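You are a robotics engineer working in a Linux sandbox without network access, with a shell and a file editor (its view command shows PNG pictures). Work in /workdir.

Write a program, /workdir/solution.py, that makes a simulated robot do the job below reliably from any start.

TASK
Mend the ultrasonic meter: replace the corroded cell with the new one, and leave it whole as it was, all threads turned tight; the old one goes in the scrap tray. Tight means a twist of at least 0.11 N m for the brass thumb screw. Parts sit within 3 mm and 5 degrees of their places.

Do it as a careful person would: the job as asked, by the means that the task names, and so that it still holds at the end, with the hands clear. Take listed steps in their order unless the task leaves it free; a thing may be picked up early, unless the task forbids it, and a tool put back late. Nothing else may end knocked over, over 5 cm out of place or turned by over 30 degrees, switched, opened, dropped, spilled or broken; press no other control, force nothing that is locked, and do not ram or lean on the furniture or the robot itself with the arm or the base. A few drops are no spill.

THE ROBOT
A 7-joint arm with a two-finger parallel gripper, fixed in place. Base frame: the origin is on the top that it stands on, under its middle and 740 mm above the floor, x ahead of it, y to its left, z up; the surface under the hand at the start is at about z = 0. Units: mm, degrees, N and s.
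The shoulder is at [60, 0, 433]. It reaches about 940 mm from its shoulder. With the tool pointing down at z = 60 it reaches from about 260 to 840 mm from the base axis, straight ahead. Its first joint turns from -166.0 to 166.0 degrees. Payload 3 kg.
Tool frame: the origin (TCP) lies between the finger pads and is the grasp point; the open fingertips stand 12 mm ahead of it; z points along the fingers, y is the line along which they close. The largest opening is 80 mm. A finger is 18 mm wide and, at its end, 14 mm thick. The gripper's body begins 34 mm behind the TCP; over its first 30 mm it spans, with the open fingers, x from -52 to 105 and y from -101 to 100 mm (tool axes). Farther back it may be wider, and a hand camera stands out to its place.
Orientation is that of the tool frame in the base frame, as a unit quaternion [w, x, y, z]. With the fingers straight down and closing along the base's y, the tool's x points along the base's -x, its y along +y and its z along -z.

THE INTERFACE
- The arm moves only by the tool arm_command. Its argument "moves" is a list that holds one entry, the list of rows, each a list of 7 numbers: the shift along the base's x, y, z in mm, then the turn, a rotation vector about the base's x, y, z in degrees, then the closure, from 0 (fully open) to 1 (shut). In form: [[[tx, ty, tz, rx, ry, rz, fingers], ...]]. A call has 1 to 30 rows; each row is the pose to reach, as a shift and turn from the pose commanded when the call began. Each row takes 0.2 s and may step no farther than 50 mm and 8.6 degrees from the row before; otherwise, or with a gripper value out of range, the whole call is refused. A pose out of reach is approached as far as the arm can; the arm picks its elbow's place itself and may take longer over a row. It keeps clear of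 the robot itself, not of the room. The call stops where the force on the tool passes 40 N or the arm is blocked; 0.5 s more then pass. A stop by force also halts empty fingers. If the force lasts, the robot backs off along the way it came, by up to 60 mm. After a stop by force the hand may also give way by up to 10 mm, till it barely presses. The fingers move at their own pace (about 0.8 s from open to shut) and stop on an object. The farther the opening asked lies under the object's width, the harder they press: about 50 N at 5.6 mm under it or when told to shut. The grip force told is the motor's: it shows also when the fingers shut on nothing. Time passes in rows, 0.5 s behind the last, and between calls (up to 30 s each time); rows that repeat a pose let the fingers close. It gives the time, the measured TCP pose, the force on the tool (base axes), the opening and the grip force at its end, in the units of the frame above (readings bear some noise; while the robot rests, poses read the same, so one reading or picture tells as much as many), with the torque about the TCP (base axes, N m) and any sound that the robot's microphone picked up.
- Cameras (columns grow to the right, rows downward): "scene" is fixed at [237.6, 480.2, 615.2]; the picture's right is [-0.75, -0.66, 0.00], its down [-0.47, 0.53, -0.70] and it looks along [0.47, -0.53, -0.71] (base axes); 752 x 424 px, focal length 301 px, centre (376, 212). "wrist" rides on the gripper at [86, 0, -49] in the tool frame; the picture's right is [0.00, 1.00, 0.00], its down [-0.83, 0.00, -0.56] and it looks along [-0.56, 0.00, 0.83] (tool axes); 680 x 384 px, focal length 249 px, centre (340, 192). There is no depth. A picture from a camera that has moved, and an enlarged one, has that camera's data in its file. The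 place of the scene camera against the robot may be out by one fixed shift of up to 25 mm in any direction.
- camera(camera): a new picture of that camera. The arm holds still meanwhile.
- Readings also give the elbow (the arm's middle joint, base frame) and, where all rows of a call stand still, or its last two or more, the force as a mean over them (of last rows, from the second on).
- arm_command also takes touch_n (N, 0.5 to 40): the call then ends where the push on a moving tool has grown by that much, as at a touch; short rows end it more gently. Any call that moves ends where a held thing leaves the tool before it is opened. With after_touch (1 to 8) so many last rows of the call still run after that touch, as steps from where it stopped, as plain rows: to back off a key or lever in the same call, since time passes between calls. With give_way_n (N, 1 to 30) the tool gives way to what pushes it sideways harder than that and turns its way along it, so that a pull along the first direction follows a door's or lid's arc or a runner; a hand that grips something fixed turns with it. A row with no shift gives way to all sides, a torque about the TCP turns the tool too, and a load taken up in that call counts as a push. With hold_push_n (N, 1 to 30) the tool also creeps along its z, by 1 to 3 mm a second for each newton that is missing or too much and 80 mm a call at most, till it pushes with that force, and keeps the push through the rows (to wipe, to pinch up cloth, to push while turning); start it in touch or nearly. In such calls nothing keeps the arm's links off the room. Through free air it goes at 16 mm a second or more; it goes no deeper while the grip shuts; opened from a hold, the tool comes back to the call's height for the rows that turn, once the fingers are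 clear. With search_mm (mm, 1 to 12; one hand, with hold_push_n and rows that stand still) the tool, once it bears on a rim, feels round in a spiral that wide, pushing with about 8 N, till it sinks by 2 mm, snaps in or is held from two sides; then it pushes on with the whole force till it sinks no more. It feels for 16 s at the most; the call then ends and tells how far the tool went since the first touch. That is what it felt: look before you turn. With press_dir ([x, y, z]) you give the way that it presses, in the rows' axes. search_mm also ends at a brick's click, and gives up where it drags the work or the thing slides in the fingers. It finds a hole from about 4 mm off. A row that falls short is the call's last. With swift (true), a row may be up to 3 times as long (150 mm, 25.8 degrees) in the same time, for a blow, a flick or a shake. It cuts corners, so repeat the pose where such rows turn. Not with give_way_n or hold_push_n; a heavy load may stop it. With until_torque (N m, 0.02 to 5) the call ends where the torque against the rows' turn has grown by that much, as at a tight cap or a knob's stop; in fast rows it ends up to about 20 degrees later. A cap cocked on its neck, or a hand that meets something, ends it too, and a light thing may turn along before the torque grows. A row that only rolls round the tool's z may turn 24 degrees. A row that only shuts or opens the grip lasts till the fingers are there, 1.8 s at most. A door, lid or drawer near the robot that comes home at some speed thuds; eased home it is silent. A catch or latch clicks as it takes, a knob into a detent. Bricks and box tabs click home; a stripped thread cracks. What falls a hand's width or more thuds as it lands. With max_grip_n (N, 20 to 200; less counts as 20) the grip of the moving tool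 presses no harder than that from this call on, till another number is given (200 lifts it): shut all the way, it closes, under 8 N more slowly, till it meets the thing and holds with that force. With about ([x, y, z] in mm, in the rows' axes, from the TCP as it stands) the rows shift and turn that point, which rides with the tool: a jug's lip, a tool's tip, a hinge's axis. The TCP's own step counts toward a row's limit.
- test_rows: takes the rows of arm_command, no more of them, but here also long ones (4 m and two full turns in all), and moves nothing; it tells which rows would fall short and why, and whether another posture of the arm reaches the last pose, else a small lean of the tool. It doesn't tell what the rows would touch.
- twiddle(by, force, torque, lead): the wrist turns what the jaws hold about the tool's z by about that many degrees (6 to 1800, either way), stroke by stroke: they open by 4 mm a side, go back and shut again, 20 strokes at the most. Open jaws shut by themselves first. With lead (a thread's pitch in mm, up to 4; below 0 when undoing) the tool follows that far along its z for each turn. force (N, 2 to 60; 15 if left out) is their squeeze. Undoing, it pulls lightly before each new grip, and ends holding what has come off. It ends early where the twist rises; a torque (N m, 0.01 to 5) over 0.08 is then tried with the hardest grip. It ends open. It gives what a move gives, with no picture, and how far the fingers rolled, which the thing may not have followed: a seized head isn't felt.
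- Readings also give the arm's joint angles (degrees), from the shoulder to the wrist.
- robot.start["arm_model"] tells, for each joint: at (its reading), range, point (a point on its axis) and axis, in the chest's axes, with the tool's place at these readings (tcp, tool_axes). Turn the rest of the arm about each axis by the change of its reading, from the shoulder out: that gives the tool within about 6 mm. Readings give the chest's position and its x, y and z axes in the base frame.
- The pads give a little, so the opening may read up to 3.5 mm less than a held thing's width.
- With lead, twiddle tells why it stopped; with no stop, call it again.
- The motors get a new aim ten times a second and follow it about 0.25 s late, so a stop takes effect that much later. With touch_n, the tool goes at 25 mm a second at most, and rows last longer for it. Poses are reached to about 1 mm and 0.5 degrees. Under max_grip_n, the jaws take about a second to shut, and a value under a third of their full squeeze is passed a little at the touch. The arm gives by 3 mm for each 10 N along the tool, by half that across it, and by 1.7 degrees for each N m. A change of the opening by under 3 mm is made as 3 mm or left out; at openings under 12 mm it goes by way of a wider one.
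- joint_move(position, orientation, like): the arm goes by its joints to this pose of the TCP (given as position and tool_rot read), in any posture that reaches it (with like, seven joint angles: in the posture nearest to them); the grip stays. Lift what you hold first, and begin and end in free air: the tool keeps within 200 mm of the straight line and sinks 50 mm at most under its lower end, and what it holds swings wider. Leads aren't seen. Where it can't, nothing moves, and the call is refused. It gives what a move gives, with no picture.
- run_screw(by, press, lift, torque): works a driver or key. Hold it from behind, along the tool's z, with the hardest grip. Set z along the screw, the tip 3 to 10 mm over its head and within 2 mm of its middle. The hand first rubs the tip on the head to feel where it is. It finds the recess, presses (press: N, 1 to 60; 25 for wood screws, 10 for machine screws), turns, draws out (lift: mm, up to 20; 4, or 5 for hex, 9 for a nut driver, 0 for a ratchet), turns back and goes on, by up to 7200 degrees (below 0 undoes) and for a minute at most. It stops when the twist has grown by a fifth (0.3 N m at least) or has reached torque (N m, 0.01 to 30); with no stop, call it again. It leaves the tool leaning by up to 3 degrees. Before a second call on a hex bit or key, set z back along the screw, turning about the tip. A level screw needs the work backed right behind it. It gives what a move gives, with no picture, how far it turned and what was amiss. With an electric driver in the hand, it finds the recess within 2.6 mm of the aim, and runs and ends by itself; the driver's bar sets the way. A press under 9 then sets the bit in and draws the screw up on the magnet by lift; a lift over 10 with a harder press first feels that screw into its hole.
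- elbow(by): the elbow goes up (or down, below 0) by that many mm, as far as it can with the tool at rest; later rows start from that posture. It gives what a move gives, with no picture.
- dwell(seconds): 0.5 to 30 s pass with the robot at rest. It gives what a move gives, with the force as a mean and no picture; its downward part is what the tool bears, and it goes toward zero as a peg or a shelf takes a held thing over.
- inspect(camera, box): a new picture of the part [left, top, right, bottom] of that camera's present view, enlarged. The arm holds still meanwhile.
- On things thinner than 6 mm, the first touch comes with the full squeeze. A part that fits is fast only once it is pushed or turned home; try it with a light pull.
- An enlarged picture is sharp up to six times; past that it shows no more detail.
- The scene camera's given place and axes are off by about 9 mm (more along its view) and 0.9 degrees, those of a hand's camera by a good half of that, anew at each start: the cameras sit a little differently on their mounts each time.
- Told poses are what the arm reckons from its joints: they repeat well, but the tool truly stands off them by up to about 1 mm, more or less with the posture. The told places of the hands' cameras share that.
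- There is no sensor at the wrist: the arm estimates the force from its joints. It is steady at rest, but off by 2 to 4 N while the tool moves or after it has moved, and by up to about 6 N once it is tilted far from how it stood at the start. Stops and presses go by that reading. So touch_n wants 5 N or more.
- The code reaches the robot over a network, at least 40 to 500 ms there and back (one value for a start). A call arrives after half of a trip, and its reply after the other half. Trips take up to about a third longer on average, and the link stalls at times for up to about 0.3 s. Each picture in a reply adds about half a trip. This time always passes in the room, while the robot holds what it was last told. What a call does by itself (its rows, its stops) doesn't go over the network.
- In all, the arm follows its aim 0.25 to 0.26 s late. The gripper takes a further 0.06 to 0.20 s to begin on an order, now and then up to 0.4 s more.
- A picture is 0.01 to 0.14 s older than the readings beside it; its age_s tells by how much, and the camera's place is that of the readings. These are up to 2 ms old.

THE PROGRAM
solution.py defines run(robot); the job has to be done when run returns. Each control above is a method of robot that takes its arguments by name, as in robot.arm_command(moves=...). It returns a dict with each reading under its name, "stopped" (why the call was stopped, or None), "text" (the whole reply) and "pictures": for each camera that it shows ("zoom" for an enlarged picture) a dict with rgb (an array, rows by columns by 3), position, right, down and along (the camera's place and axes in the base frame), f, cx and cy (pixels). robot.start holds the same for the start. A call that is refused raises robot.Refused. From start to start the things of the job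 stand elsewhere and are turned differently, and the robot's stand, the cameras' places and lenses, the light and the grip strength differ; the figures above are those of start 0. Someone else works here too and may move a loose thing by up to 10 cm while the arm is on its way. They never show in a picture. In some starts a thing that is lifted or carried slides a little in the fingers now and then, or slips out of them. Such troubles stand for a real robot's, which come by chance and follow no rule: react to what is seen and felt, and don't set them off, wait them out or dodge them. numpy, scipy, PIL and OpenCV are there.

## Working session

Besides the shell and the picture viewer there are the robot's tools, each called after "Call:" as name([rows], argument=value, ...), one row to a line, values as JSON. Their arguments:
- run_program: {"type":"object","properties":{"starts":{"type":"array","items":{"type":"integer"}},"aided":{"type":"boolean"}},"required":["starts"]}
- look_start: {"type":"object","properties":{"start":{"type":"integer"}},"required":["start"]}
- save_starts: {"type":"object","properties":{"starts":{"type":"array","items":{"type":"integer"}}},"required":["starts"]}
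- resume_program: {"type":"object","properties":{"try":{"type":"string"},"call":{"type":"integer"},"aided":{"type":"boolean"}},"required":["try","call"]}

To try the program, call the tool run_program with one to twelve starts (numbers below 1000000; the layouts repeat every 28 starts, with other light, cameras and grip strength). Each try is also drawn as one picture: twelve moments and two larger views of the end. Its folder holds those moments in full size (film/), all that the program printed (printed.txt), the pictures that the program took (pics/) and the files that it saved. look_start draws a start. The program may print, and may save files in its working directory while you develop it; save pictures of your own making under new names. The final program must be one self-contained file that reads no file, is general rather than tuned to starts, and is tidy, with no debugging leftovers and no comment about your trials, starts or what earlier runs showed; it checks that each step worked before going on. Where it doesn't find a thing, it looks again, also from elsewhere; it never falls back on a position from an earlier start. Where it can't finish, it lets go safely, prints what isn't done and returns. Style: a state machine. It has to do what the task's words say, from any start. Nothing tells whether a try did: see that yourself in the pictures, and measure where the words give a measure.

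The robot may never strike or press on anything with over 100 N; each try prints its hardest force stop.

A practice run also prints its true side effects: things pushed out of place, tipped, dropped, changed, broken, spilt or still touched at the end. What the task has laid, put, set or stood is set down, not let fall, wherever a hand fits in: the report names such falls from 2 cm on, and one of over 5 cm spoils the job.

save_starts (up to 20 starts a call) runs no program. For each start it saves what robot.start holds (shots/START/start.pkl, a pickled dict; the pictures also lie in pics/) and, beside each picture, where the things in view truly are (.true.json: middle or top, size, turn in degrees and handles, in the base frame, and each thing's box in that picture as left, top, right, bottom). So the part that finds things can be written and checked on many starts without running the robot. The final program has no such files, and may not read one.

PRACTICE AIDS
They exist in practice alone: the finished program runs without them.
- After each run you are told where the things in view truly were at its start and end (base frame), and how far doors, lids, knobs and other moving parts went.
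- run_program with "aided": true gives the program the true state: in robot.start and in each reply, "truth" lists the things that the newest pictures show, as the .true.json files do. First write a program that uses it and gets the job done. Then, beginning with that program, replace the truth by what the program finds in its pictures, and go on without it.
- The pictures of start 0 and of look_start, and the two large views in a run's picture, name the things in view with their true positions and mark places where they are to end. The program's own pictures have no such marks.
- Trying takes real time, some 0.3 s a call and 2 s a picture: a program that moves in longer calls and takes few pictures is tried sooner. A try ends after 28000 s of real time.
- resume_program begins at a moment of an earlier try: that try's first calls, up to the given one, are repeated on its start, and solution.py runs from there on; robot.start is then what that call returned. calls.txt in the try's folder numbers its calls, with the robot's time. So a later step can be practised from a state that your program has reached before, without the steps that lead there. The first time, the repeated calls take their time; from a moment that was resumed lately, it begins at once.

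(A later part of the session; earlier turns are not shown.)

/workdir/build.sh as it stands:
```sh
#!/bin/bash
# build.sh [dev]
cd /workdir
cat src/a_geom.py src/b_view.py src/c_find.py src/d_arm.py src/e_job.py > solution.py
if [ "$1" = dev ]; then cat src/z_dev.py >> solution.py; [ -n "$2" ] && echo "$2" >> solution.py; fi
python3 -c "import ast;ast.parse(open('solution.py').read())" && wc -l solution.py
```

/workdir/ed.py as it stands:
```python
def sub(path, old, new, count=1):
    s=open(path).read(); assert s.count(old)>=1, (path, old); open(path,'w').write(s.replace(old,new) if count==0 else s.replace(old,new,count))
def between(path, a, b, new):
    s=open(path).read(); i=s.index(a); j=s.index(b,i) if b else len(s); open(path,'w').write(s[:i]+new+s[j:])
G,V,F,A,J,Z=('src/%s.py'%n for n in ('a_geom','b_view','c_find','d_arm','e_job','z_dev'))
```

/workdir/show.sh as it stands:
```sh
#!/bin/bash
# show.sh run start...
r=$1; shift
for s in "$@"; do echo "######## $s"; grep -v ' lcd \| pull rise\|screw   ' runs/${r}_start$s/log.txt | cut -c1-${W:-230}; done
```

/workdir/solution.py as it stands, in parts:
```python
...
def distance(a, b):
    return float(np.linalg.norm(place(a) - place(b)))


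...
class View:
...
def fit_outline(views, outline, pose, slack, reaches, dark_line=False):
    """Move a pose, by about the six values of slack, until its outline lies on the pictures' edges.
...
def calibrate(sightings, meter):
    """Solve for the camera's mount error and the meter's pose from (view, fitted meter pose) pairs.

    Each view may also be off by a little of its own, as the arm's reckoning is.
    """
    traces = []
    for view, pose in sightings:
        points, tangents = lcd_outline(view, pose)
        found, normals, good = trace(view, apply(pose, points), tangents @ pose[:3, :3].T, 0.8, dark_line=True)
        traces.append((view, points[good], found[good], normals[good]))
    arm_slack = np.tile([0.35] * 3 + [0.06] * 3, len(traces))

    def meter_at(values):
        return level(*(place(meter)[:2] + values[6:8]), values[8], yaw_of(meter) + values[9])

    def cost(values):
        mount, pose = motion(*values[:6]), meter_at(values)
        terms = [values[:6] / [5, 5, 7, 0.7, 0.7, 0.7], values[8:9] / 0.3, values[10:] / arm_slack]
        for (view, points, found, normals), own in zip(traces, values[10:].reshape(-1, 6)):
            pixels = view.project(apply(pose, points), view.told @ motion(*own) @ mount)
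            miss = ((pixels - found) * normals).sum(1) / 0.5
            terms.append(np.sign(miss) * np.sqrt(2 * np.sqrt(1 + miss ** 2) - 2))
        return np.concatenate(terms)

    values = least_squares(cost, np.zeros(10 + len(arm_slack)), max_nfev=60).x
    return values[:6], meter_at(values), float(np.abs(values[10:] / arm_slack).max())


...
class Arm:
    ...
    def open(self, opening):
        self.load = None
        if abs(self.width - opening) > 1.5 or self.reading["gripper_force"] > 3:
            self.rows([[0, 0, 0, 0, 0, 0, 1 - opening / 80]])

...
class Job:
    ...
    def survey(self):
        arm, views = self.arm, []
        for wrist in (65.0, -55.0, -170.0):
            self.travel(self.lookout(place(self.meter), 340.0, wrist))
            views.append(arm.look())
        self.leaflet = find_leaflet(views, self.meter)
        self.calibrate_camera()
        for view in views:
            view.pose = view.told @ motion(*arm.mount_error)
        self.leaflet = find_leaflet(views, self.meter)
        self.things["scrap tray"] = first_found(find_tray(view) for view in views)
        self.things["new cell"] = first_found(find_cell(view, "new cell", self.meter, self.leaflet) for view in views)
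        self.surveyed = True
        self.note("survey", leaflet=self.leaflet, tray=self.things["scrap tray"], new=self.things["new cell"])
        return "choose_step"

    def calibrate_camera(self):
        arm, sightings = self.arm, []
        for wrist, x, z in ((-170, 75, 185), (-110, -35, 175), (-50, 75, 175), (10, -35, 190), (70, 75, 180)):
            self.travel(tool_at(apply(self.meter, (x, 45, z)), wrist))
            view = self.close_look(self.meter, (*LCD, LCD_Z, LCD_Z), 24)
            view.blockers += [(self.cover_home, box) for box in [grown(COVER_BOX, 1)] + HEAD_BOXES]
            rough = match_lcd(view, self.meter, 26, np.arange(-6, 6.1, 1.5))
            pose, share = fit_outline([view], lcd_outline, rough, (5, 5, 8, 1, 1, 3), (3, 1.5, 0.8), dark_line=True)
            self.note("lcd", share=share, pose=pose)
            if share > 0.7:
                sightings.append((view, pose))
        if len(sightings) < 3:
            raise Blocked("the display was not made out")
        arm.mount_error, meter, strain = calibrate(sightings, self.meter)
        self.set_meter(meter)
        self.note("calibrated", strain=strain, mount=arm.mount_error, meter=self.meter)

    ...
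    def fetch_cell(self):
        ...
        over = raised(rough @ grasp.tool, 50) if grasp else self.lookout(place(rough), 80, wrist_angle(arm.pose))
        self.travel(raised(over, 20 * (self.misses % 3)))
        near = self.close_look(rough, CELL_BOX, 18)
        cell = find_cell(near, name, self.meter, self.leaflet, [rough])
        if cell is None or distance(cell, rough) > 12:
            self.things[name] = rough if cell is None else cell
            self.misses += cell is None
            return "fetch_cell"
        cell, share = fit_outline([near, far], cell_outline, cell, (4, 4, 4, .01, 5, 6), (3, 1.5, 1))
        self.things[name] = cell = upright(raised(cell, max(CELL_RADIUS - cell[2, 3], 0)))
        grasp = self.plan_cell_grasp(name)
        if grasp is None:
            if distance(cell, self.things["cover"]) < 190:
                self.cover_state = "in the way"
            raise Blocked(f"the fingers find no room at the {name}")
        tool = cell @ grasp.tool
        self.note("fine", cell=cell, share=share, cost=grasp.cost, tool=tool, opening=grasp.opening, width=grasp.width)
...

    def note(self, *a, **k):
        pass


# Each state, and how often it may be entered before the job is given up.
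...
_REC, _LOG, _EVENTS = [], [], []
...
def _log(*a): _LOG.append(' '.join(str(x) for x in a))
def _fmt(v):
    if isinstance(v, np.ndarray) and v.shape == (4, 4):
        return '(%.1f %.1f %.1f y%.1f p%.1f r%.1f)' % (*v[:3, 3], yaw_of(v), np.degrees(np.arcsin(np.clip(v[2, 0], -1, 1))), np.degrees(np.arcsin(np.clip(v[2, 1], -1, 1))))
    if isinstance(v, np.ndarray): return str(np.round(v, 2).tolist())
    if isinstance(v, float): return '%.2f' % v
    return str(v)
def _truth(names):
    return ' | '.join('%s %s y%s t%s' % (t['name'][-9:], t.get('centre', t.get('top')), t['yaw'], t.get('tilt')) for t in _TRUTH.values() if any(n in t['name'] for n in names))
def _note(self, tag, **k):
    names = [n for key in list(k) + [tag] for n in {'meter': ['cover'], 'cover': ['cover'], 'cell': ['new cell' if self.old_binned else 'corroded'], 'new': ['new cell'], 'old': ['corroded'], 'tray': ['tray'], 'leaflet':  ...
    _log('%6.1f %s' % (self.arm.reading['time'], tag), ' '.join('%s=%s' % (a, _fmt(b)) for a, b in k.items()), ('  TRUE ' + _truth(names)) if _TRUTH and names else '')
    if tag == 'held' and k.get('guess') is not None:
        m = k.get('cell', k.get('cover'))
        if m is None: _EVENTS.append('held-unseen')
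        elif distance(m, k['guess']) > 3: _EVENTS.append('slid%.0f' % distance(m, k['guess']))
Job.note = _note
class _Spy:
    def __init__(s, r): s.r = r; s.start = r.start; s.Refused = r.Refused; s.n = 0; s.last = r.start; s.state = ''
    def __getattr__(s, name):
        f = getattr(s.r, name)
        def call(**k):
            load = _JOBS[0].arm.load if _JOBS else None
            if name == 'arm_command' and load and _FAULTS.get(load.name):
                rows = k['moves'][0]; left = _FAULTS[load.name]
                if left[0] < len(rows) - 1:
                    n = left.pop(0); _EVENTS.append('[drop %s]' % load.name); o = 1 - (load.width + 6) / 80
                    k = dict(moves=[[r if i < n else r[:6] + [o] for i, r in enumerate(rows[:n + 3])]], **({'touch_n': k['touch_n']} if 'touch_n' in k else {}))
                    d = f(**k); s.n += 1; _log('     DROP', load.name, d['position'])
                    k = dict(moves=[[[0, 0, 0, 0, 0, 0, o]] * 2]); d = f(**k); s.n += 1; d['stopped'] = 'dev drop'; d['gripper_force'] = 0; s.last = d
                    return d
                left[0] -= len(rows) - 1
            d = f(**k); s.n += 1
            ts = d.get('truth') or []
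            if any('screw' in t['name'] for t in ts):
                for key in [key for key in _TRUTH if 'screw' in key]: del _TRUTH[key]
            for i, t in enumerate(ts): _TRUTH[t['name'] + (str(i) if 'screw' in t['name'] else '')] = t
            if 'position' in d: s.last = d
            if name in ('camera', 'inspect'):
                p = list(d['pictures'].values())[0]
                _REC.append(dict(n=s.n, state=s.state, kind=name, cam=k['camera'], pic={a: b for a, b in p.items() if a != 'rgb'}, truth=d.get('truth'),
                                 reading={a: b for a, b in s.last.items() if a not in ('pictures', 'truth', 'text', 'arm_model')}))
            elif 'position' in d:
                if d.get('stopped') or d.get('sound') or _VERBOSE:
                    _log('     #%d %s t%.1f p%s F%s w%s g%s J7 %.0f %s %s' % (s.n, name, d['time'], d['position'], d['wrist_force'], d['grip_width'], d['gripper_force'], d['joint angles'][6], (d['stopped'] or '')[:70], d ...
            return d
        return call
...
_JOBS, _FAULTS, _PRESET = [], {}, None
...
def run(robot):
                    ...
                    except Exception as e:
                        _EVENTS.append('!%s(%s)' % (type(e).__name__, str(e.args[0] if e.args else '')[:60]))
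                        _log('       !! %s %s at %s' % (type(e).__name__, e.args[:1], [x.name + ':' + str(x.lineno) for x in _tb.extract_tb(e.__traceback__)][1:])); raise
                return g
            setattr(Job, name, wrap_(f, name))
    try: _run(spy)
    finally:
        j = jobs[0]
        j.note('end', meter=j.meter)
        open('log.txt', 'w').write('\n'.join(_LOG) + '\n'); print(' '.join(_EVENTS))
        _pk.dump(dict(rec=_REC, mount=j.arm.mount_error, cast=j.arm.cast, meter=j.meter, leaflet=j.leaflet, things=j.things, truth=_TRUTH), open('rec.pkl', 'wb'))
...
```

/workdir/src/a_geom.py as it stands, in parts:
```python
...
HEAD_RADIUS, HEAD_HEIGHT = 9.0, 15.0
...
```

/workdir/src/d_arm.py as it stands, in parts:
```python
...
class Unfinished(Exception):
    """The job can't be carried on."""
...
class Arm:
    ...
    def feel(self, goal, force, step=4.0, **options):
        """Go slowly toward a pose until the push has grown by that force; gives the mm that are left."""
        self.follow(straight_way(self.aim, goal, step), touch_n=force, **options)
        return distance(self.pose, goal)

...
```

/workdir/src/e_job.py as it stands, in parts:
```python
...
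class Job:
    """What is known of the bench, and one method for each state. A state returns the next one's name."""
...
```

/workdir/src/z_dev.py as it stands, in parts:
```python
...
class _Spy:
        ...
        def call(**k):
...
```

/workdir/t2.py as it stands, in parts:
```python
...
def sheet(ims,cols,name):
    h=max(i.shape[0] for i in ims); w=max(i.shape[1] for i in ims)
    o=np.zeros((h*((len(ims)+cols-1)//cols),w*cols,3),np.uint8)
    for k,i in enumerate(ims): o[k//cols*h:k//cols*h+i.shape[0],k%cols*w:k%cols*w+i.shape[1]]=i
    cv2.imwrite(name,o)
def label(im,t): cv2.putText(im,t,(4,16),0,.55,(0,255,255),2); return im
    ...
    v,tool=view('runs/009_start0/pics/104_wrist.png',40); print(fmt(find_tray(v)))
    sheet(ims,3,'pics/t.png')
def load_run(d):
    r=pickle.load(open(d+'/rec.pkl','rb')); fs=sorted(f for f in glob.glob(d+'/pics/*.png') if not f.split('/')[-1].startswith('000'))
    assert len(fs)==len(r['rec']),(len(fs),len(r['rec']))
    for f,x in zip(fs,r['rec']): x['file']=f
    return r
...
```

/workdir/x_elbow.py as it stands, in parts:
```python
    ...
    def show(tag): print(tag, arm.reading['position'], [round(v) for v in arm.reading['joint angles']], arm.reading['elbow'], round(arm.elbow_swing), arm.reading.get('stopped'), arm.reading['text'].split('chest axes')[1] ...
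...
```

```bash
cd /workdir && cat > /tmp/e.py <<'EOF'
import sys,re; sys.path.insert(0,'/workdir')
from ed import *
s=open(J).read()
s=s.replace('''    def note(self, *a, **k):
        pass

''','')
s=''.join(l for l in s.splitlines(True) if 'self.note(' not in l)
open(J,'w').write(s)
sub(J,'''        arm.mount_error, meter, strain = calibrate(sightings, self.meter)''','''        arm.mount_error, meter = calibrate(sightings, self.meter)''')
sub(F,'''    return values[:6], meter_at(values), float(np.abs(values[10:] / arm_slack).max())''','''    return values[:6], meter_at(values)''')
sub(J,'cell, share = fit_outline([near, far]','cell, _ = fit_outline([near, far]')
between(Z,'def _note','class _Spy','''def _now(): return _JOBS[0].arm.reading['time'] if _JOBS else 0
def _watch(owner, name, names, show=lambda r, a: _fmt(r)):
    get, put = (globals().get, globals().__setitem__) if owner is None else (lambda n: getattr(owner, n), lambda n, f: setattr(owner, n, f))
    f = get(name)
    def g(*a, **k):
        r = f(*a, **k); n = names(a) if callable(names) else names
        _log('%6.1f %s' % (_now(), name), show(r, a), ('  TRUE ' + _truth(n)) if _TRUTH and n else '')
        if name in ('fit_held_cell', 'fit_cover'):
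            if r is None: _EVENTS.append('unseen')
            elif distance(r, a[1]) > 3 and _JOBS[0].arm.load: _EVENTS.append('slid%.0f' % distance(r, a[1]))
        return r
    put(name, g)
_cellname = lambda n: ['new cell' if n == 'new cell' else 'corroded']
_watch(None, 'find_cell', lambda a: _cellname(a[1])); _watch(None, 'find_tray', ['tray']); _watch(None, 'find_cover', ['cover']); _watch(None, 'find_leaflet', ['leaf'])
_watch(None, 'fit_cover', ['cover'], lambda r, a: _fmt(r) + ' guess ' + _fmt(a[1])); _watch(None, 'fit_held_cell', ['new cell'], lambda r, a: _fmt(r) + ' guess ' + _fmt(a[1]))
_watch(None, 'calibrate', ['cover'], lambda r, a: '%d %s %s' % (len(a[0]), _fmt(r[0]), _fmt(r[1])))
_watch(Arm, 'twiddle', ['screw'], lambda r, a: r.split('chest axes')[1].split('\\n', 1)[1:])
_watch(Job, 'screw_is_held', []); _watch(Job, 'leave_screw', ['screw'], lambda r, a: a[1:])
_watch(Job, 'plan_cell_grasp', lambda a: _cellname(a[1]), lambda r, a: _fmt(a[0].things[a[1]]) + (' none' if r is None else ' cost %.1f op %d w %d tool %s' % (r.cost, r.opening, r.width, _fmt(a[0].things[a[1]] @ r.tool))))
''')
sub(Z,"        j.note('end', meter=j.meter)\n","        _log('END', _fmt(j.meter), _truth(['cover', 'screw', 'cell', 'tray']))\n")
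EOF
python3 /tmp/e.py && ./build.sh && awk 'length>120{print FILENAME":"FNR": "length}' solution.py; python3 - <<'EOF'
import ast,re,collections
src=open('/workdir/solution.py').read(); t=ast.parse(src)
names=collections.Counter(re.findall(r'[A-Za-z_]\w*',src))
defs=set()
for n in ast.walk(t):
    if isinstance(n,(ast.FunctionDef,ast.ClassDef)): defs.add(n.name)
    if isinstance(n,ast.Name) and isinstance(n.ctx,ast.Store): defs.add(n.id)
    if isinstance(n,ast.alias): defs.add(n.asname or n.name)
print([d for d in defs if names[d]<2])
for f in ast.walk(t):
    if isinstance(f,ast.FunctionDef):
        st={n.id for n in ast.walk(f) if isinstance(n,ast.Name) and isinstance(n.ctx,ast.Store)}|{a.arg for a in f.args.args}
        ld={n.id for n in ast.walk(f) if isinstance(n,ast.Name) and isinstance(n.ctx,ast.Load)}
        if st-ld-{'_','self'}: print(f.name,st-ld)
EOF
grep -n "LEAFLET_DEPTH\|CELL_RIM\|HEAD_HEIGHT\|\*\*options" solution.py | cut -c1-140
```

```text
1659 solution.py
['HEAD_HEIGHT', 'run']
26:HEAD_RADIUS, HEAD_HEIGHT = 9.0, 15.0
29:CELL_RADIUS, CELL_RIM_RADIUS = 9.0, 8.8
36:LEAFLET_WIDTH, LEAFLET_HEIGHT, LEAFLET_LEAN, LEAFLET_DEPTH = 420.0, 265.0, 125.0, 195.0
573:            (np.eye(4), (-half, half, LEAFLET_LEAN * 0.7, LEAFLET_DEPTH + 10, 0, LEAFLET_HEIGHT * 0.7))]
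617:    for x, radius, far_side in ((CELL_BACK, CELL_RIM_RADIUS, eye[0] < CELL_BACK), (CELL_BAND, CELL_RADIUS, False),
618:                                (CELL_FRONT, CELL_RIM_RADIUS, eye[0] > CELL_FRONT)):
890:    def rows(self, rows, **options):
892:        self.reading = self.robot.arm_command(moves=[[[float(value) for value in row] for row in rows]], **options)
908:    def follow(self, poses, **options):
915:            stopped = self.rows(rows + rows[-1:], **options)
944:    def feel(self, goal, force, step=4.0, **options):
946:        self.follow(straight_way(self.aim, goal, step), touch_n=force, **options)
```

```bash
cd /workdir && cat > /tmp/e.py <<'EOF'
import sys,re; sys.path.insert(0,'/workdir')
from ed import *
sub(G,'HEAD_RADIUS, HEAD_HEIGHT = 9.0, 15.0','HEAD_RADIUS = 9.0')
sub(A,'def feel(self, goal, force, step=4.0, **options):','def feel(self, goal, force, step=4.0):')
sub(A,'touch_n=force, **options)','touch_n=force)')
EOF
python3 /tmp/e.py; cat > x_coverdrop.py <<'EOF'
import random,os; _R=random.Random(os.urandom(8))
Job.start_screw=lambda self: 'withdraw'
_FAULTS={'cover':[_R.randrange(9,19)]}
_pc=Job.park_cover
def _again(self):
    r=_pc(self)
    if self.cover_state=='parked':
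        _N.append(1)
        if len(_N)>=3: raise Unfinished('test over')
        self.new_seated=True; _FAULTS['cover']=[_R.randrange(9,19)]
    return r
def _home(self):
    if len(_N)>=2: raise Unfinished('test over')
    self.new_seated=False; _FAULTS['cover']=[_R.randrange(9,19)]; return 'choose_step'
_N=[]; Job.park_cover=_again; Job.start_screw=_home
EOF
./build.sh dev "$(cat x_coverdrop.py)"; W=170 ./show.sh 048 514 | grep -A7 'Dropped (.cover'; W=170 ./show.sh 048 505 | grep -B2 -A5 'Dropped (.cover'
```

```text
1775 solution.py
       !! Dropped ('cover',) at ['park_cover:1434', 'set_cover_down:1419', 'ease_cover:1406', 'feel:946', 'follow:915', 'rows:903']
 202.2 == back_off (call 88)
 205.1 == fetch_cover (call 90)
 210.7 seen cover=(489.6 294.1 86.8 y-178.8 p-0.1 r-9.2)   TRUE ery cover [490.0, 292.0, 101.0] y-179.0 t9
 218.9 == park_cover (call 100)
 218.9 held cover=(489.4 293.8 108.1 y-178.9 p-0.2 r-9.0) guess=(489.6 294.3 108.0 y-178.6 p-0.2 r-9.1)   TRUE ery cover [490.0, 292.0, 122.0] y-179.0 t9
 221.8 held cover=(488.9 285.0 107.0 y-180.0 p0.2 r-0.1) guess=(489.2 284.5 107.6 y180.0 p0.2 r-0.1)   TRUE ery cover [490.0, 285.0, 121.0] y180.0 t0
 224.8 held cover=(489.2 284.2 93.9 y180.0 p0.2 r-0.0) guess=(489.2 284.3 93.3 y-180.0 p0.2 r-0.1)   TRUE ery cover [490.0, 285.0, 108.0] y180.0 t0
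 202.2 seen cover=(540.3 292.0 77.0 y180.0 p0.3 r0.1)   TRUE ery cover [540.0, 292.0, 92.0] y180.0 t0
     #85 arm_command t211.5 p[540.4, 292.1, 130.3] F[0.3, -0.4, 0.1] w6.1 g0.1 J7 8 stopped in row 5: the held thing left the tool; the commanded pose is  
       !! Dropped ('cover',) at ['fetch_cover:1390', 'move:923', 'follow:915', 'rows:903']
 211.5 == back_off (call 85)
 214.4 == fetch_cover (call 87)
 219.9 seen cover=(540.1 292.0 77.3 y180.0 p0.3 r0.1)   TRUE ery cover [540.0, 292.0, 92.0] y180.0 t0
 229.1 == park_cover (call 97)
 229.1 held cover=(540.0 292.0 108.0 y180.0 p0.5 r-0.1) guess=(540.1 292.2 108.0 y179.8 p0.2 r0.2)   TRUE ery cover [540.0, 292.0, 123.0] y180.0 t0
```

Call:
run_program(starts=[532,533,534,535,536,537], aided=true)

```text
start 532: the program ran to its end; ended at 349 s after 176 calls; force stops 0; side effects: none; picture: runs/049_start532/film.png
truly, at the start (base frame, mm): white battery cover middle [540.0, 192.0, 92.0], turned 180.0 degrees; new cell middle [378.0, 320.0, 9.0], turned -49.0 degrees; brass thumb screw middle [584.0, 192.0, 97.0], turned -180.0 degrees; brass thumb screw middle [496.0, 192.0, 97.0], turned -180.0 degrees; scrap tray top [770.0, 70.0, 4.0], turned 0.0 degrees; leaflet middle [461.0, -140.0, 133.0], turned 178.0 degrees; scrap tray middle [770.0, 70.0, 15.0], turned 180.0 degrees
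truly, at the end (base frame, mm): white battery cover middle [537.0, 179.0, 111.0], turned -177.0 degrees; new cell middle [378.0, 320.0, 9.0], turned -49.0 degrees; brass thumb screw middle [583.0, 164.0, 88.0], turned 5.0 degrees; brass thumb screw middle [495.0, 160.0, 88.0], turned 6.0 degrees; corroded cell middle [540.0, 192.0, 91.0], turned 180.0 degrees; scrap tray top [770.0, 70.0, 4.0], turned 0.0 degrees; leaflet middle [461.0, -140.0, 133.0], turned 178.0 degrees; scrap tray middle [770.0, 70.0, 15.0], turned 180.0 degrees
Stopped: the step fetch_cover failed again and again. Not done: the old cell is not in the scrap tray; the cover is not on the meter; the thumb screws are not tight.
L S u u fC pC [drop cover] !Dropped(cover) BACK fC pC fC sC [drop cover] !Dropped(cover) BACK fC !Blocked(the fingers did not close on the cover) BACK fC !Blocked(the fingers find no room at the cover) BACK fC !Blocked(the fingers find no room at the cover) BACK fC !Blocked(the fingers find no room at the cover) BACK fC !Blocked(the fingers find no room at the cover) BACK fC !Blocked(the fingers find no room at the cover) BACK fC !Blocked(the fingers find no room at the cover) BACK fC !Blocked(the fingers find no room at the cover) BACK fC !Blocked(the fingers find no room at the cover) BACK fC !Blocked(the fingers find no room at the cover) BACK fC !Blocked(the fingers find no room at the cover) BACK fC !Blocked(the fingers find no room at the cover) BACK fC !Blocked(the fingers find no room at the cover) BACK

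start 533: the program ran to its end; ended at 374 s after 223 calls; force stops 0; side effects: none; picture: runs/049_start533/film.png
truly, at the start (base frame, mm): white battery cover middle [540.0, 292.0, 92.0], turned 180.0 degrees; new cell middle [358.0, 452.0, 9.0], turned 149.0 degrees; brass thumb screw middle [584.0, 292.0, 97.0], turned -180.0 degrees; brass thumb screw middle [496.0, 292.0, 97.0], turned -180.0 degrees; scrap tray top [770.0, 170.0, 4.0], turned 0.0 degrees; leaflet middle [514.0, -52.0, 133.0], turned -176.0 degrees; scrap tray middle [770.0, 170.0, 15.0], turned 180.0 degrees
truly, at the end (base frame, mm): white battery cover middle [540.0, 292.0, 92.0], turned 180.0 degrees; new cell middle [358.0, 452.0, 9.0], turned 149.0 degrees; brass thumb screw middle [584.0, 292.0, 101.0], turned 16.0 degrees; brass thumb screw middle [496.0, 292.0, 101.0], turned 14.0 degrees; scrap tray top [770.0, 170.0, 4.0], turned 0.0 degrees; scrap tray middle [770.0, 170.0, 15.0], turned 180.0 degrees; leaflet middle [514.0, -52.0, 133.0], turned -176.0 degrees
Stopped: test over. Not done: the old cell is not in the scrap tray; the thumb screws are not tight.
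L S u u fC pC [drop cover] !Dropped(cover) BACK fC pC fC sC [drop cover] !Dropped(cover) BACK fC sC s fC pC [drop cover] !Dropped(cover) BACK fC pC fC sC [drop cover] !Dropped(cover) BACK fC sC s !Unfinished(test over)

start 534: the program ran to its end; ended at 471 s after 269 calls; force stops 0; side effects: none; picture: runs/049_start534/film.png
truly, at the start (base frame, mm): white battery cover middle [540.0, 292.0, 92.0], turned 180.0 degrees; new cell middle [341.0, 415.0, 9.0], turned -106.0 degrees; brass thumb screw middle [584.0, 292.0, 97.0], turned -180.0 degrees; brass thumb screw middle [496.0, 292.0, 97.0], turned -180.0 degrees; scrap tray top [770.0, 170.0, 4.0], turned 0.0 degrees; leaflet middle [508.0, -28.0, 133.0], turned -172.0 degrees
truly, at the end (base frame, mm): white battery cover middle [545.0, 186.0, 27.0], turned 174.0 degrees; new cell middle [341.0, 415.0, 9.0], turned -106.0 degrees; brass thumb screw middle [500.0, 180.0, 20.0], turned -44.0 degrees; corroded cell middle [540.0, 292.0, 91.0], turned 180.0 degrees; scrap tray top [770.0, 170.0, 4.0], turned 0.0 degrees; leaflet middle [508.0, -28.0, 133.0], turned -172.0 degrees; scrap tray middle [770.0, 170.0, 15.0], turned 180.0 degrees
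Stopped: the step fetch_cover failed again and again. Not done: the old cell is not in the scrap tray; the new cell is not in the meter; the cover is not on the meter; the thumb screws are not tight.
L S u u fC pC [drop cover] !Dropped(cover) BACK fC pC fC sC [drop cover] !Dropped(cover) BACK fC !Blocked(the fingers did not close on the cover) BACK fC sC s fC pC [drop cover] !Dropped(cover) BACK fC pC !Blocked(the cover does not get to its place) BACK !Dropped(cover) BACK fC unseen fC unseen fC !Blocked(the fingers find no room at the cover) BACK fC unseen fC unseen fC !Blocked(the fingers did not close on the cover) BACK fC unseen fC unseen fC unseen

start 535: the program ran to its end; ended at 425 s after 238 calls; force stops 0; side effects: none; picture: runs/049_start535/film.png
truly, at the start (base frame, mm): white battery cover middle [490.0, 192.0, 92.0], turned 180.0 degrees; new cell middle [326.0, 258.0, 9.0], turned 14.0 degrees; brass thumb screw middle [534.0, 192.0, 97.0], turned -180.0 degrees; brass thumb screw middle [446.0, 192.0, 97.0], turned -180.0 degrees; scrap tray top [720.0, 70.0, 4.0], turned 0.0 degrees
truly, at the end (base frame, mm): white battery cover middle [490.0, 192.0, 92.0], turned -180.0 degrees; new cell middle [326.0, 258.0, 9.0], turned 14.0 degrees; brass thumb screw middle [534.0, 192.0, 101.0], turned 24.0 degrees; brass thumb screw middle [446.0, 192.0, 101.0], turned 19.0 degrees; scrap tray top [720.0, 70.0, 4.0], turned 0.0 degrees; scrap tray middle [720.0, 70.0, 15.0], turned 180.0 degrees; leaflet middle [439.0, -116.0, 133.0], turned -175.0 degrees
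Stopped: test over. Not done: the old cell is not in the scrap tray; the thumb screws are not tight.
L S u u fC pC [drop cover] !Dropped(cover) BACK fC pC fC !Blocked(the fingers find no room at the cover) BACK fC sC [drop cover] !Dropped(cover) BACK fC !Dropped(cover) BACK fC sC s fC pC [drop cover] !Dropped(cover) BACK fC pC fC sC [drop cover] !Dropped(cover) BACK fC sC s !Unfinished(test over)

start 536: the program ran to its end; ended at 879 s after 452 calls; force stops 0; side effects: none; picture: runs/049_start536/film.png
truly, at the start (base frame, mm): white battery cover middle [458.0, 235.0, 92.0], turned -135.0 degrees; new cell middle [250.0, 278.0, 9.0], turned 114.0 degrees; brass thumb screw middle [489.0, 266.0, 97.0], turned -135.0 degrees; brass thumb screw middle [427.0, 204.0, 97.0], turned -135.0 degrees; scrap tray top [707.0, 311.0, 4.0], turned 45.0 degrees; leaflet middle [703.0, 11.0, 133.0], turned -139.0 degrees
truly, at the end (base frame, mm): white battery cover middle [465.0, 227.0, 101.0], turned -135.0 degrees; new cell middle [250.0, 278.0, 9.0], turned 114.0 degrees; brass thumb screw middle [623.0, 179.0, 9.0], turned 86.0 degrees; brass thumb screw middle [567.0, 117.0, 9.0], turned 77.0 degrees; scrap tray top [707.0, 311.0, 4.0], turned 45.0 degrees; leaflet middle [703.0, 11.0, 133.0], turned -139.0 degrees; scrap tray middle [707.0, 311.0, 15.0], turned -135.0 degrees
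Stopped: the cover was not found. Not done: the old cell is not in the scrap tray; the new cell is not in the meter; the cover is not on the meter; the thumb screws are not tight.
L S u u fC pC [drop cover] !Dropped(cover) BACK fC pC fC sC [drop cover] !Dropped(cover) BACK fC sC slid7 s fC pC [drop cover] !Dropped(cover) BACK fC unseen fC unseen fC !Blocked(the fingers did not close on the cover) BACK fC unseen fC unseen fC unseen fC unseen fC unseen fC unseen fC unseen fC !Unfinished(the cover was not found)

start 537: the program ran to its end; ended at 379 s after 222 calls; force stops 2, the hardest at 44 N; side effects: none; picture: runs/049_start537/film.png
truly, at the start (base frame, mm): white battery cover middle [440.0, 292.0, 92.0], turned 180.0 degrees; new cell middle [250.0, 325.0, 11.0], turned -118.0 degrees; brass thumb screw middle [484.0, 292.0, 97.0], turned -180.0 degrees; brass thumb screw middle [396.0, 292.0, 97.0], turned -180.0 degrees; scrap tray top [670.0, 170.0, 4.0], turned 0.0 degrees; leaflet middle [507.0, -43.0, 133.0], turned -177.0 degrees; scrap tray middle [670.0, 170.0, 15.0], turned 180.0 degrees
truly, at the end (base frame, mm): white battery cover middle [440.0, 292.0, 92.0], turned 180.0 degrees; new cell middle [250.0, 325.0, 11.0], turned -118.0 degrees; brass thumb screw middle [484.0, 292.0, 101.0], turned 15.0 degrees; brass thumb screw middle [396.0, 292.0, 101.0], turned 18.0 degrees; scrap tray top [670.0, 170.0, 4.0], turned 0.0 degrees; scrap tray middle [670.0, 170.0, 15.0], turned 180.0 degrees; leaflet middle [507.0, -43.0, 133.0], turned -177.0 degrees
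Stopped: test over. Not done: the old cell is not in the scrap tray; the thumb screws are not tight.
L S u u fC pC [drop cover] !Dropped(cover) BACK fC pC fC sC [drop cover] !Dropped(cover) BACK fC sC s fC !Blocked(stopped in row 3: the force on the tool passed its limit at ) BACK pC [drop cover] !Dropped(cover) BACK fC pC fC sC [drop cover] !Dropped(cover) BACK fC sC s !Unfinished(test over)
```

```bash
cd /workdir && for s in 532 534 535 536 537; do echo "#### $s"; grep -v 'screw\|leaflet\|find_tray\|find_cell' runs/049_start$s/log.txt | awk '/DROP/{n=9} n-->0' | sed 's/ery cover//; s/ guess ([^)]*)//; s/at \[.*//' | grep -v '== back_off\|!! Dropped' | cut -c1-150 | head -32; done
```

```text
#### 532
     DROP cover [540.0, 142.6, 130.9]
 221.7 == fetch_cover (call 91)
 224.7 find_cover (538.5 148.0 87.2 y179.9 p1.9 r2.8)   TRUE  [540.0, 151.0, 98.0] y180.0 t0
 228.8 fit_cover (539.9 149.5 83.9 y179.8 p0.2 r0.2)   TRUE  [540.0, 151.0, 98.0] y180.0 t0
 239.4 == park_cover (call 101)
 239.4 fit_cover (540.0 149.1 107.8 y179.6 p0.2 r0.1)   TRUE  [540.0, 150.0, 123.0] y180.0 t0
 242.8 fit_cover (540.6 134.2 108.4 y180.0 p-0.3 r0.0)   TRUE  [540.0, 135.0, 123.0] y-180.0 t1
     DROP cover [540.3, 179.7, 131.7]
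 277.1 == fetch_cover (call 128)
 280.2 find_cover (538.1 172.4 92.5 y-179.8 p-4.4 r-22.9)   TRUE  [539.0, 168.0, 106.0] y-179.0 t23
 283.9 fit_cover (539.0 172.7 93.0 y-179.2 p-0.0 r-23.4)   TRUE  [539.0, 168.0, 106.0] y-179.0 t23
       !! Blocked ('the fingers did not close on the cover',) 
 292.5 == fetch_cover (call 138)
#### 534
     DROP cover [539.6, 246.0, 131.7]
 208.6 == fetch_cover (call 91)
 210.0 find_cover (537.8 252.9 90.7 y179.8 p1.1 r-8.6)   TRUE  [538.0, 252.0, 102.0] y180.0 t11
 213.2 fit_cover (538.7 253.5 87.8 y179.9 p-0.0 r-10.8)   TRUE  [538.0, 252.0, 102.0] y180.0 t11
 222.6 == park_cover (call 100)
 222.6 fit_cover (538.4 253.6 107.5 y-180.0 p0.2 r-10.8)   TRUE  [538.0, 251.0, 122.0] y180.0 t11
 227.5 fit_cover (540.5 234.1 107.4 y179.9 p-0.0 r0.2)   TRUE  [540.0, 235.0, 122.0] y180.0 t0
     DROP cover [539.4, 283.9, 131.7]
 256.4 == fetch_cover (call 127)
 259.2 find_cover (541.5 280.6 91.7 y179.8 p0.2 r-22.3)   TRUE  [541.0, 276.0, 105.0] y180.0 t22
 261.3 fit_cover (541.5 280.6 91.7 y179.8 p-0.0 r-22.0)   TRUE  [541.0, 276.0, 105.0] y180.0 t22
       !! Blocked ('the fingers did not close on the cover',) 
 269.3 == fetch_cover (call 137)
     DROP cover [540.2, 266.8, 133.5]
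 314.8 == fetch_cover (call 172)
 317.6 find_cover (541.1 279.8 91.7 y-179.7 p0.1 r-22.9)   TRUE  [541.0, 275.0, 105.0] y-180.0 t22
 320.2 fit_cover (541.3 279.8 91.9 y-179.7 p-0.0 r-22.0)   TRUE  [541.0, 275.0, 105.0] y-180.0 t22
 327.4 == park_cover (call 182)
 327.4 fit_cover (541.5 276.5 107.2 y179.6 p0.0 r-22.1)   TRUE  [541.0, 272.0, 121.0] y180.0 t22
 333.7 fit_cover (539.6 232.4 106.2 y179.8 p0.1 r0.1)   TRUE  [539.0, 233.0, 121.0] y180.0 t0
#### 535
     DROP cover [489.7, 177.6, 131.1]
 208.8 == fetch_cover (call 91)
 211.7 find_cover (490.8 192.1 78.2 y-179.9 p-0.1 r-0.0)   TRUE  [490.0, 192.0, 92.0] y-180.0 t0
 214.1 fit_cover (490.7 192.0 77.3 y180.0 p0.2 r0.3)   TRUE  [490.0, 192.0, 92.0] y-180.0 t0
 222.2 == park_cover (call 101)
 222.2 fit_cover (490.2 192.4 108.0 y-179.8 p0.9 r0.2)   TRUE  [490.0, 192.0, 123.0] y-180.0 t1
 227.5 fit_cover (490.8 135.5 108.3 y-179.6 p-0.3 r-0.2)   TRUE  [491.0, 135.0, 123.0] y-180.0 t0
     DROP cover [490.7, 165.2, 131.7]
 265.0 == fetch_cover (call 131)
 267.9 find_cover (491.6 140.8 86.1 y-172.6 p-0.0 r2.8)   TRUE  [491.0, 141.0, 98.0] y-172.0 t0
 271.5 fit_cover (491.9 141.3 84.2 y-172.4 p-0.2 r0.2)   TRUE  [491.0, 141.0, 98.0] y-172.0 t0
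     #141 arm_command t281.4 p[491.3, 141.3, 139.3] F[0.3, 1.3, -0.3] w11.2 g0.0 J7 -24 stopped in row 4: the held thing left the tool; the commanded 
     DROP cover [490.7, 182.0, 131.4]
 334.2 == fetch_cover (call 178)
 337.1 find_cover (490.7 192.5 78.2 y-179.7 p-0.1 r-0.0)   TRUE  [490.0, 192.0, 92.0] y-180.0 t0
 339.5 fit_cover (490.5 192.2 77.4 y179.9 p0.2 r0.2)   TRUE  [490.0, 192.0, 92.0] y-180.0 t0
 347.7 == park_cover (call 188)
 347.7 fit_cover (489.5 192.6 107.4 y-179.9 p2.3 r-0.2)   TRUE  [490.0, 192.0, 122.0] y-180.0 t2
 353.0 fit_cover (490.5 135.2 108.6 y179.9 p-0.1 r0.1)   TRUE  [490.0, 135.0, 123.0] y-180.0 t0
     DROP cover [491.2, 161.8, 131.6]
 387.5 == fetch_cover (call 215)
 390.5 find_cover (491.6 151.9 78.1 y179.5 p0.1 r0.0)   TRUE  [490.0, 151.0, 98.0] y179.0 t0
 394.0 fit_cover (490.3 151.0 83.9 y179.3 p-0.1 r0.3)   TRUE  [490.0, 151.0, 98.0] y179.0 t0
 403.9 == seat_cover (call 225)
 403.9 fit_cover (490.2 151.4 107.5 y179.3 p0.1 r0.3)   TRUE  [490.0, 151.0, 122.0] y179.0 t0
 410.4 fit_cover (490.5 192.4 108.2 y179.8 p0.0 r-0.2)   TRUE  [490.0, 192.0, 123.0] y180.0 t0
#### 536
     DROP cover [469.3, 225.0, 131.1]
 200.4 == fetch_cover (call 91)
 203.1 find_cover (458.6 235.0 78.1 y-134.5 p-0.0 r-0.0)   TRUE  [458.0, 235.0, 92.0] y-134.0 t0
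 205.3 fit_cover (458.6 235.1 77.1 y-134.5 p0.3 r0.1)   TRUE  [458.0, 235.0, 92.0] y-134.0 t0
 213.1 == park_cover (call 101)
 213.1 fit_cover (458.3 234.7 107.6 y-134.6 p0.8 r-0.1)   TRUE  [458.0, 235.0, 122.0] y-134.0 t1
 218.1 fit_cover (498.7 194.8 108.1 y-135.2 p-0.2 r-0.2)   TRUE  [498.0, 194.0, 123.0] y-135.0 t1
     DROP cover [464.4, 229.3, 131.0]
 247.2 == fetch_cover (call 128)
 249.9 find_cover (467.7 225.2 93.4 y-134.9 p0.4 r-23.7)   TRUE  [472.0, 221.0, 106.0] y-135.0 t24
 252.2 fit_cover (467.8 225.5 92.8 y-134.9 p0.1 r-23.8)   TRUE  [472.0, 221.0, 106.0] y-135.0 t24
 259.7 == seat_cover (call 138)
 259.7 fit_cover (464.8 227.8 101.8 y-135.1 p-0.0 r-26.7)   TRUE  [469.0, 223.0, 115.0] y-135.0 t27
 263.8 fit_cover (457.9 234.8 107.6 y-135.1 p0.1 r-0.4)   TRUE  [458.0, 235.0, 122.0] y-135.0 t0
     DROP cover [474.6, 219.2, 131.8]
 290.7 == fetch_cover (call 163)
 293.3 find_cover None   TRUE  [465.0, 227.0, 101.0] y-135.0 t27
 297.6 find_cover None   TRUE  [465.0, 227.0, 101.0] y-135.0 t27
 301.9 find_cover None   TRUE  [465.0, 227.0, 101.0] y-135.0 t27
 306.1 find_cover None   TRUE  [465.0, 227.0, 101.0] y-135.0 t27
 308.0 find_cover None   TRUE  [465.0, 227.0, 101.0] y-135.0 t27
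#### 537
     DROP cover [440.1, 249.5, 132.0]
 202.6 == fetch_cover (call 90)
 205.3 find_cover (437.0 256.5 98.8 y178.3 p3.6 r-7.5)   TRUE  [440.0, 255.0, 104.0] y179.0 t16
 209.2 fit_cover (440.6 258.6 91.2 y178.4 p0.1 r-15.1)   TRUE  [440.0, 255.0, 104.0] y179.0 t16
 216.9 == park_cover (call 100)
 216.9 fit_cover (440.7 259.6 106.4 y178.6 p0.3 r-16.1)   TRUE  [441.0, 256.0, 120.0] y179.0 t16
 222.3 fit_cover (439.7 234.8 108.1 y179.5 p0.2 r-0.1)   TRUE  [440.0, 235.0, 122.0] y180.0 t0
     DROP cover [439.7, 261.6, 131.8]
 251.7 == fetch_cover (call 127)
 254.4 find_cover (441.2 251.9 84.5 y178.7 p0.0 r0.0)   TRUE  [441.0, 252.0, 98.0] y179.0 t0
 258.6 fit_cover (441.6 251.5 84.2 y178.7 p-0.1 r0.1)   TRUE  [441.0, 252.0, 98.0] y179.0 t0
 266.3 == seat_cover (call 137)
 266.3 fit_cover (441.0 251.7 108.1 y178.8 p-0.0 r-0.0)   TRUE  [441.0, 252.0, 122.0] y179.0 t0
 270.2 fit_cover (440.3 291.1 107.3 y179.8 p0.2 r-0.3)   TRUE  [440.0, 291.0, 122.0] y180.0 t0
     DROP cover [439.6, 291.9, 131.8]
 295.4 == fetch_cover (call 162)
 297.8 find_cover (439.9 291.6 78.2 y179.9 p0.0 r0.0)   TRUE  [440.0, 292.0, 92.0] y-180.0 t0
 299.9 fit_cover (439.8 291.5 78.0 y179.8 p0.1 r0.2)   TRUE  [440.0, 292.0, 92.0] y-180.0 t0
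 307.9 == park_cover (call 172)
 307.9 fit_cover (439.6 291.6 107.6 y179.6 p-0.2 r0.0)   TRUE  [440.0, 292.0, 122.0] y180.0 t0
 313.8 fit_cover (439.8 234.3 108.5 y179.6 p-0.3 r0.1)   TRUE  [440.0, 235.0, 123.0] y180.0 t0
     DROP cover [439.3, 257.5, 130.9]
 347.2 == fetch_cover (call 199)
 349.9 find_cover (437.9 248.5 86.7 y179.6 p1.6 r-0.6)   TRUE  [440.0, 248.0, 98.0] y180.0 t0
 353.6 fit_cover (439.7 248.4 83.8 y179.8 p-0.1 r0.1)   TRUE  [440.0, 248.0, 98.0] y180.0 t0
 361.0 == seat_cover (call 209)
 361.0 fit_cover (440.5 248.2 108.4 y179.4 p-0.1 r0.0)   TRUE  [440.0, 249.0, 122.0] y180.0 t0
 366.7 fit_cover (440.3 291.7 108.0 y179.8 p0.2 r-0.2)   TRUE  [440.0, 292.0, 122.0] y180.0 t0
```

```bash
cd /workdir && cat > t19.py <<'EOF'
from t2 import *
# t19.py RUN_START:call[,call].. : sheet of pictures taken at/after those calls
ims=[]
for a in sys.argv[1:]:
    d,cs=a.split(':'); r=load_run('runs/'+d.replace('/','_start'))
    for c in cs.split(','):
        x=next(x for x in r['rec'] if x['n']>=int(c)); ims.append(label(cv2.imread(x['file']),'%s #%d %s'%(d,x['n'],x['state'])))
sheet([cv2.resize(i,None,fx=.75,fy=.75,interpolation=cv2.INTER_AREA) for i in ims],3,'pics/t.png')
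EOF
for s in 532 534; do echo "#### $s"; grep -v 'screw\|leaflet\|find_tray\|find_cell' runs/049_start$s/log.txt | awk -v s=$s '(s==532&&/292.5 ==/)||(s==534&&(/269.3 ==/||/327.4 ==/)){n=9} n-->0' | sed 's/ery cover//; s/ guess ([^)]*)//; s/at \[.*//' | cut -c1-150; done; python3 t19.py 049/532:129,132,139 049/534:129,132,139 049/536:130,164,167
```

```text
#### 532
 292.5 == fetch_cover (call 138)
 295.5 find_cover (541.5 145.7 52.2 y-179.2 p-4.3 r1.7)   TRUE  [537.0, 179.0, 111.0] y-177.0 t163
       !! Blocked ('the fingers find no room at the cover',) 
 295.5 == back_off (call 141)
 298.9 == fetch_cover (call 142)
 300.4 find_cover (540.6 151.2 58.2 y-179.5 p-3.7 r-9.3)   TRUE  [537.0, 179.0, 111.0] y-177.0 t163
       !! Blocked ('the fingers find no room at the cover',) 
 300.4 == back_off (call 144)
 304.3 == fetch_cover (call 145)
#### 534
 269.3 == fetch_cover (call 137)
 271.9 find_cover (540.3 290.9 78.0 y-179.8 p0.1 r-0.0)   TRUE  [540.0, 292.0, 92.0] y180.0 t0
 274.2 fit_cover (540.2 291.4 77.5 y-179.9 p-0.0 r0.2)   TRUE  [540.0, 292.0, 92.0] y180.0 t0
 282.4 == seat_cover (call 147)
 282.4 fit_cover (540.3 291.5 108.0 y-179.7 p0.3 r-0.3)   TRUE  [540.0, 292.0, 123.0] y-180.0 t0
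 286.1 fit_cover (540.4 291.2 108.3 y-179.7 p0.0 r0.2)   TRUE  [540.0, 292.0, 123.0] y-180.0 t0
 289.5 fit_cover (540.0 291.7 86.4 y-179.7 p-0.1 r-0.6)   TRUE  [539.0, 292.0, 101.0] y-180.0 t1
 296.2 fit_cover (539.9 290.7 77.3 y179.9 p0.1 r0.2)   TRUE  [539.0, 291.0, 92.0] y180.0 t0
 296.2 == fetch_cover (call 159)
 327.4 == park_cover (call 182)
 327.4 fit_cover (541.5 276.5 107.2 y179.6 p0.0 r-22.1)   TRUE  [541.0, 272.0, 121.0] y180.0 t22
 333.7 fit_cover (539.6 232.4 106.2 y179.8 p0.1 r0.1)   TRUE  [539.0, 233.0, 121.0] y180.0 t0
 336.0 fit_cover (539.6 231.7 106.1 y179.8 p0.1 r-0.0)   TRUE  [539.0, 232.0, 121.0] y180.0 t0
 338.3 fit_cover (539.6 231.7 106.5 y179.8 p0.1 r0.1)   TRUE  [539.0, 232.0, 121.0] y180.0 t0
 340.6 fit_cover (539.5 231.8 106.4 y179.8 p0.1 r0.1)   TRUE  [539.0, 232.0, 121.0] y180.0 t0
 342.9 fit_cover (540.3 231.9 106.0 y179.8 p0.1 r0.1)   TRUE  [540.0, 232.0, 121.0] y180.0 t0
       !! Blocked ('the cover does not get to its place',) 
 342.9 == back_off (call 198)
```

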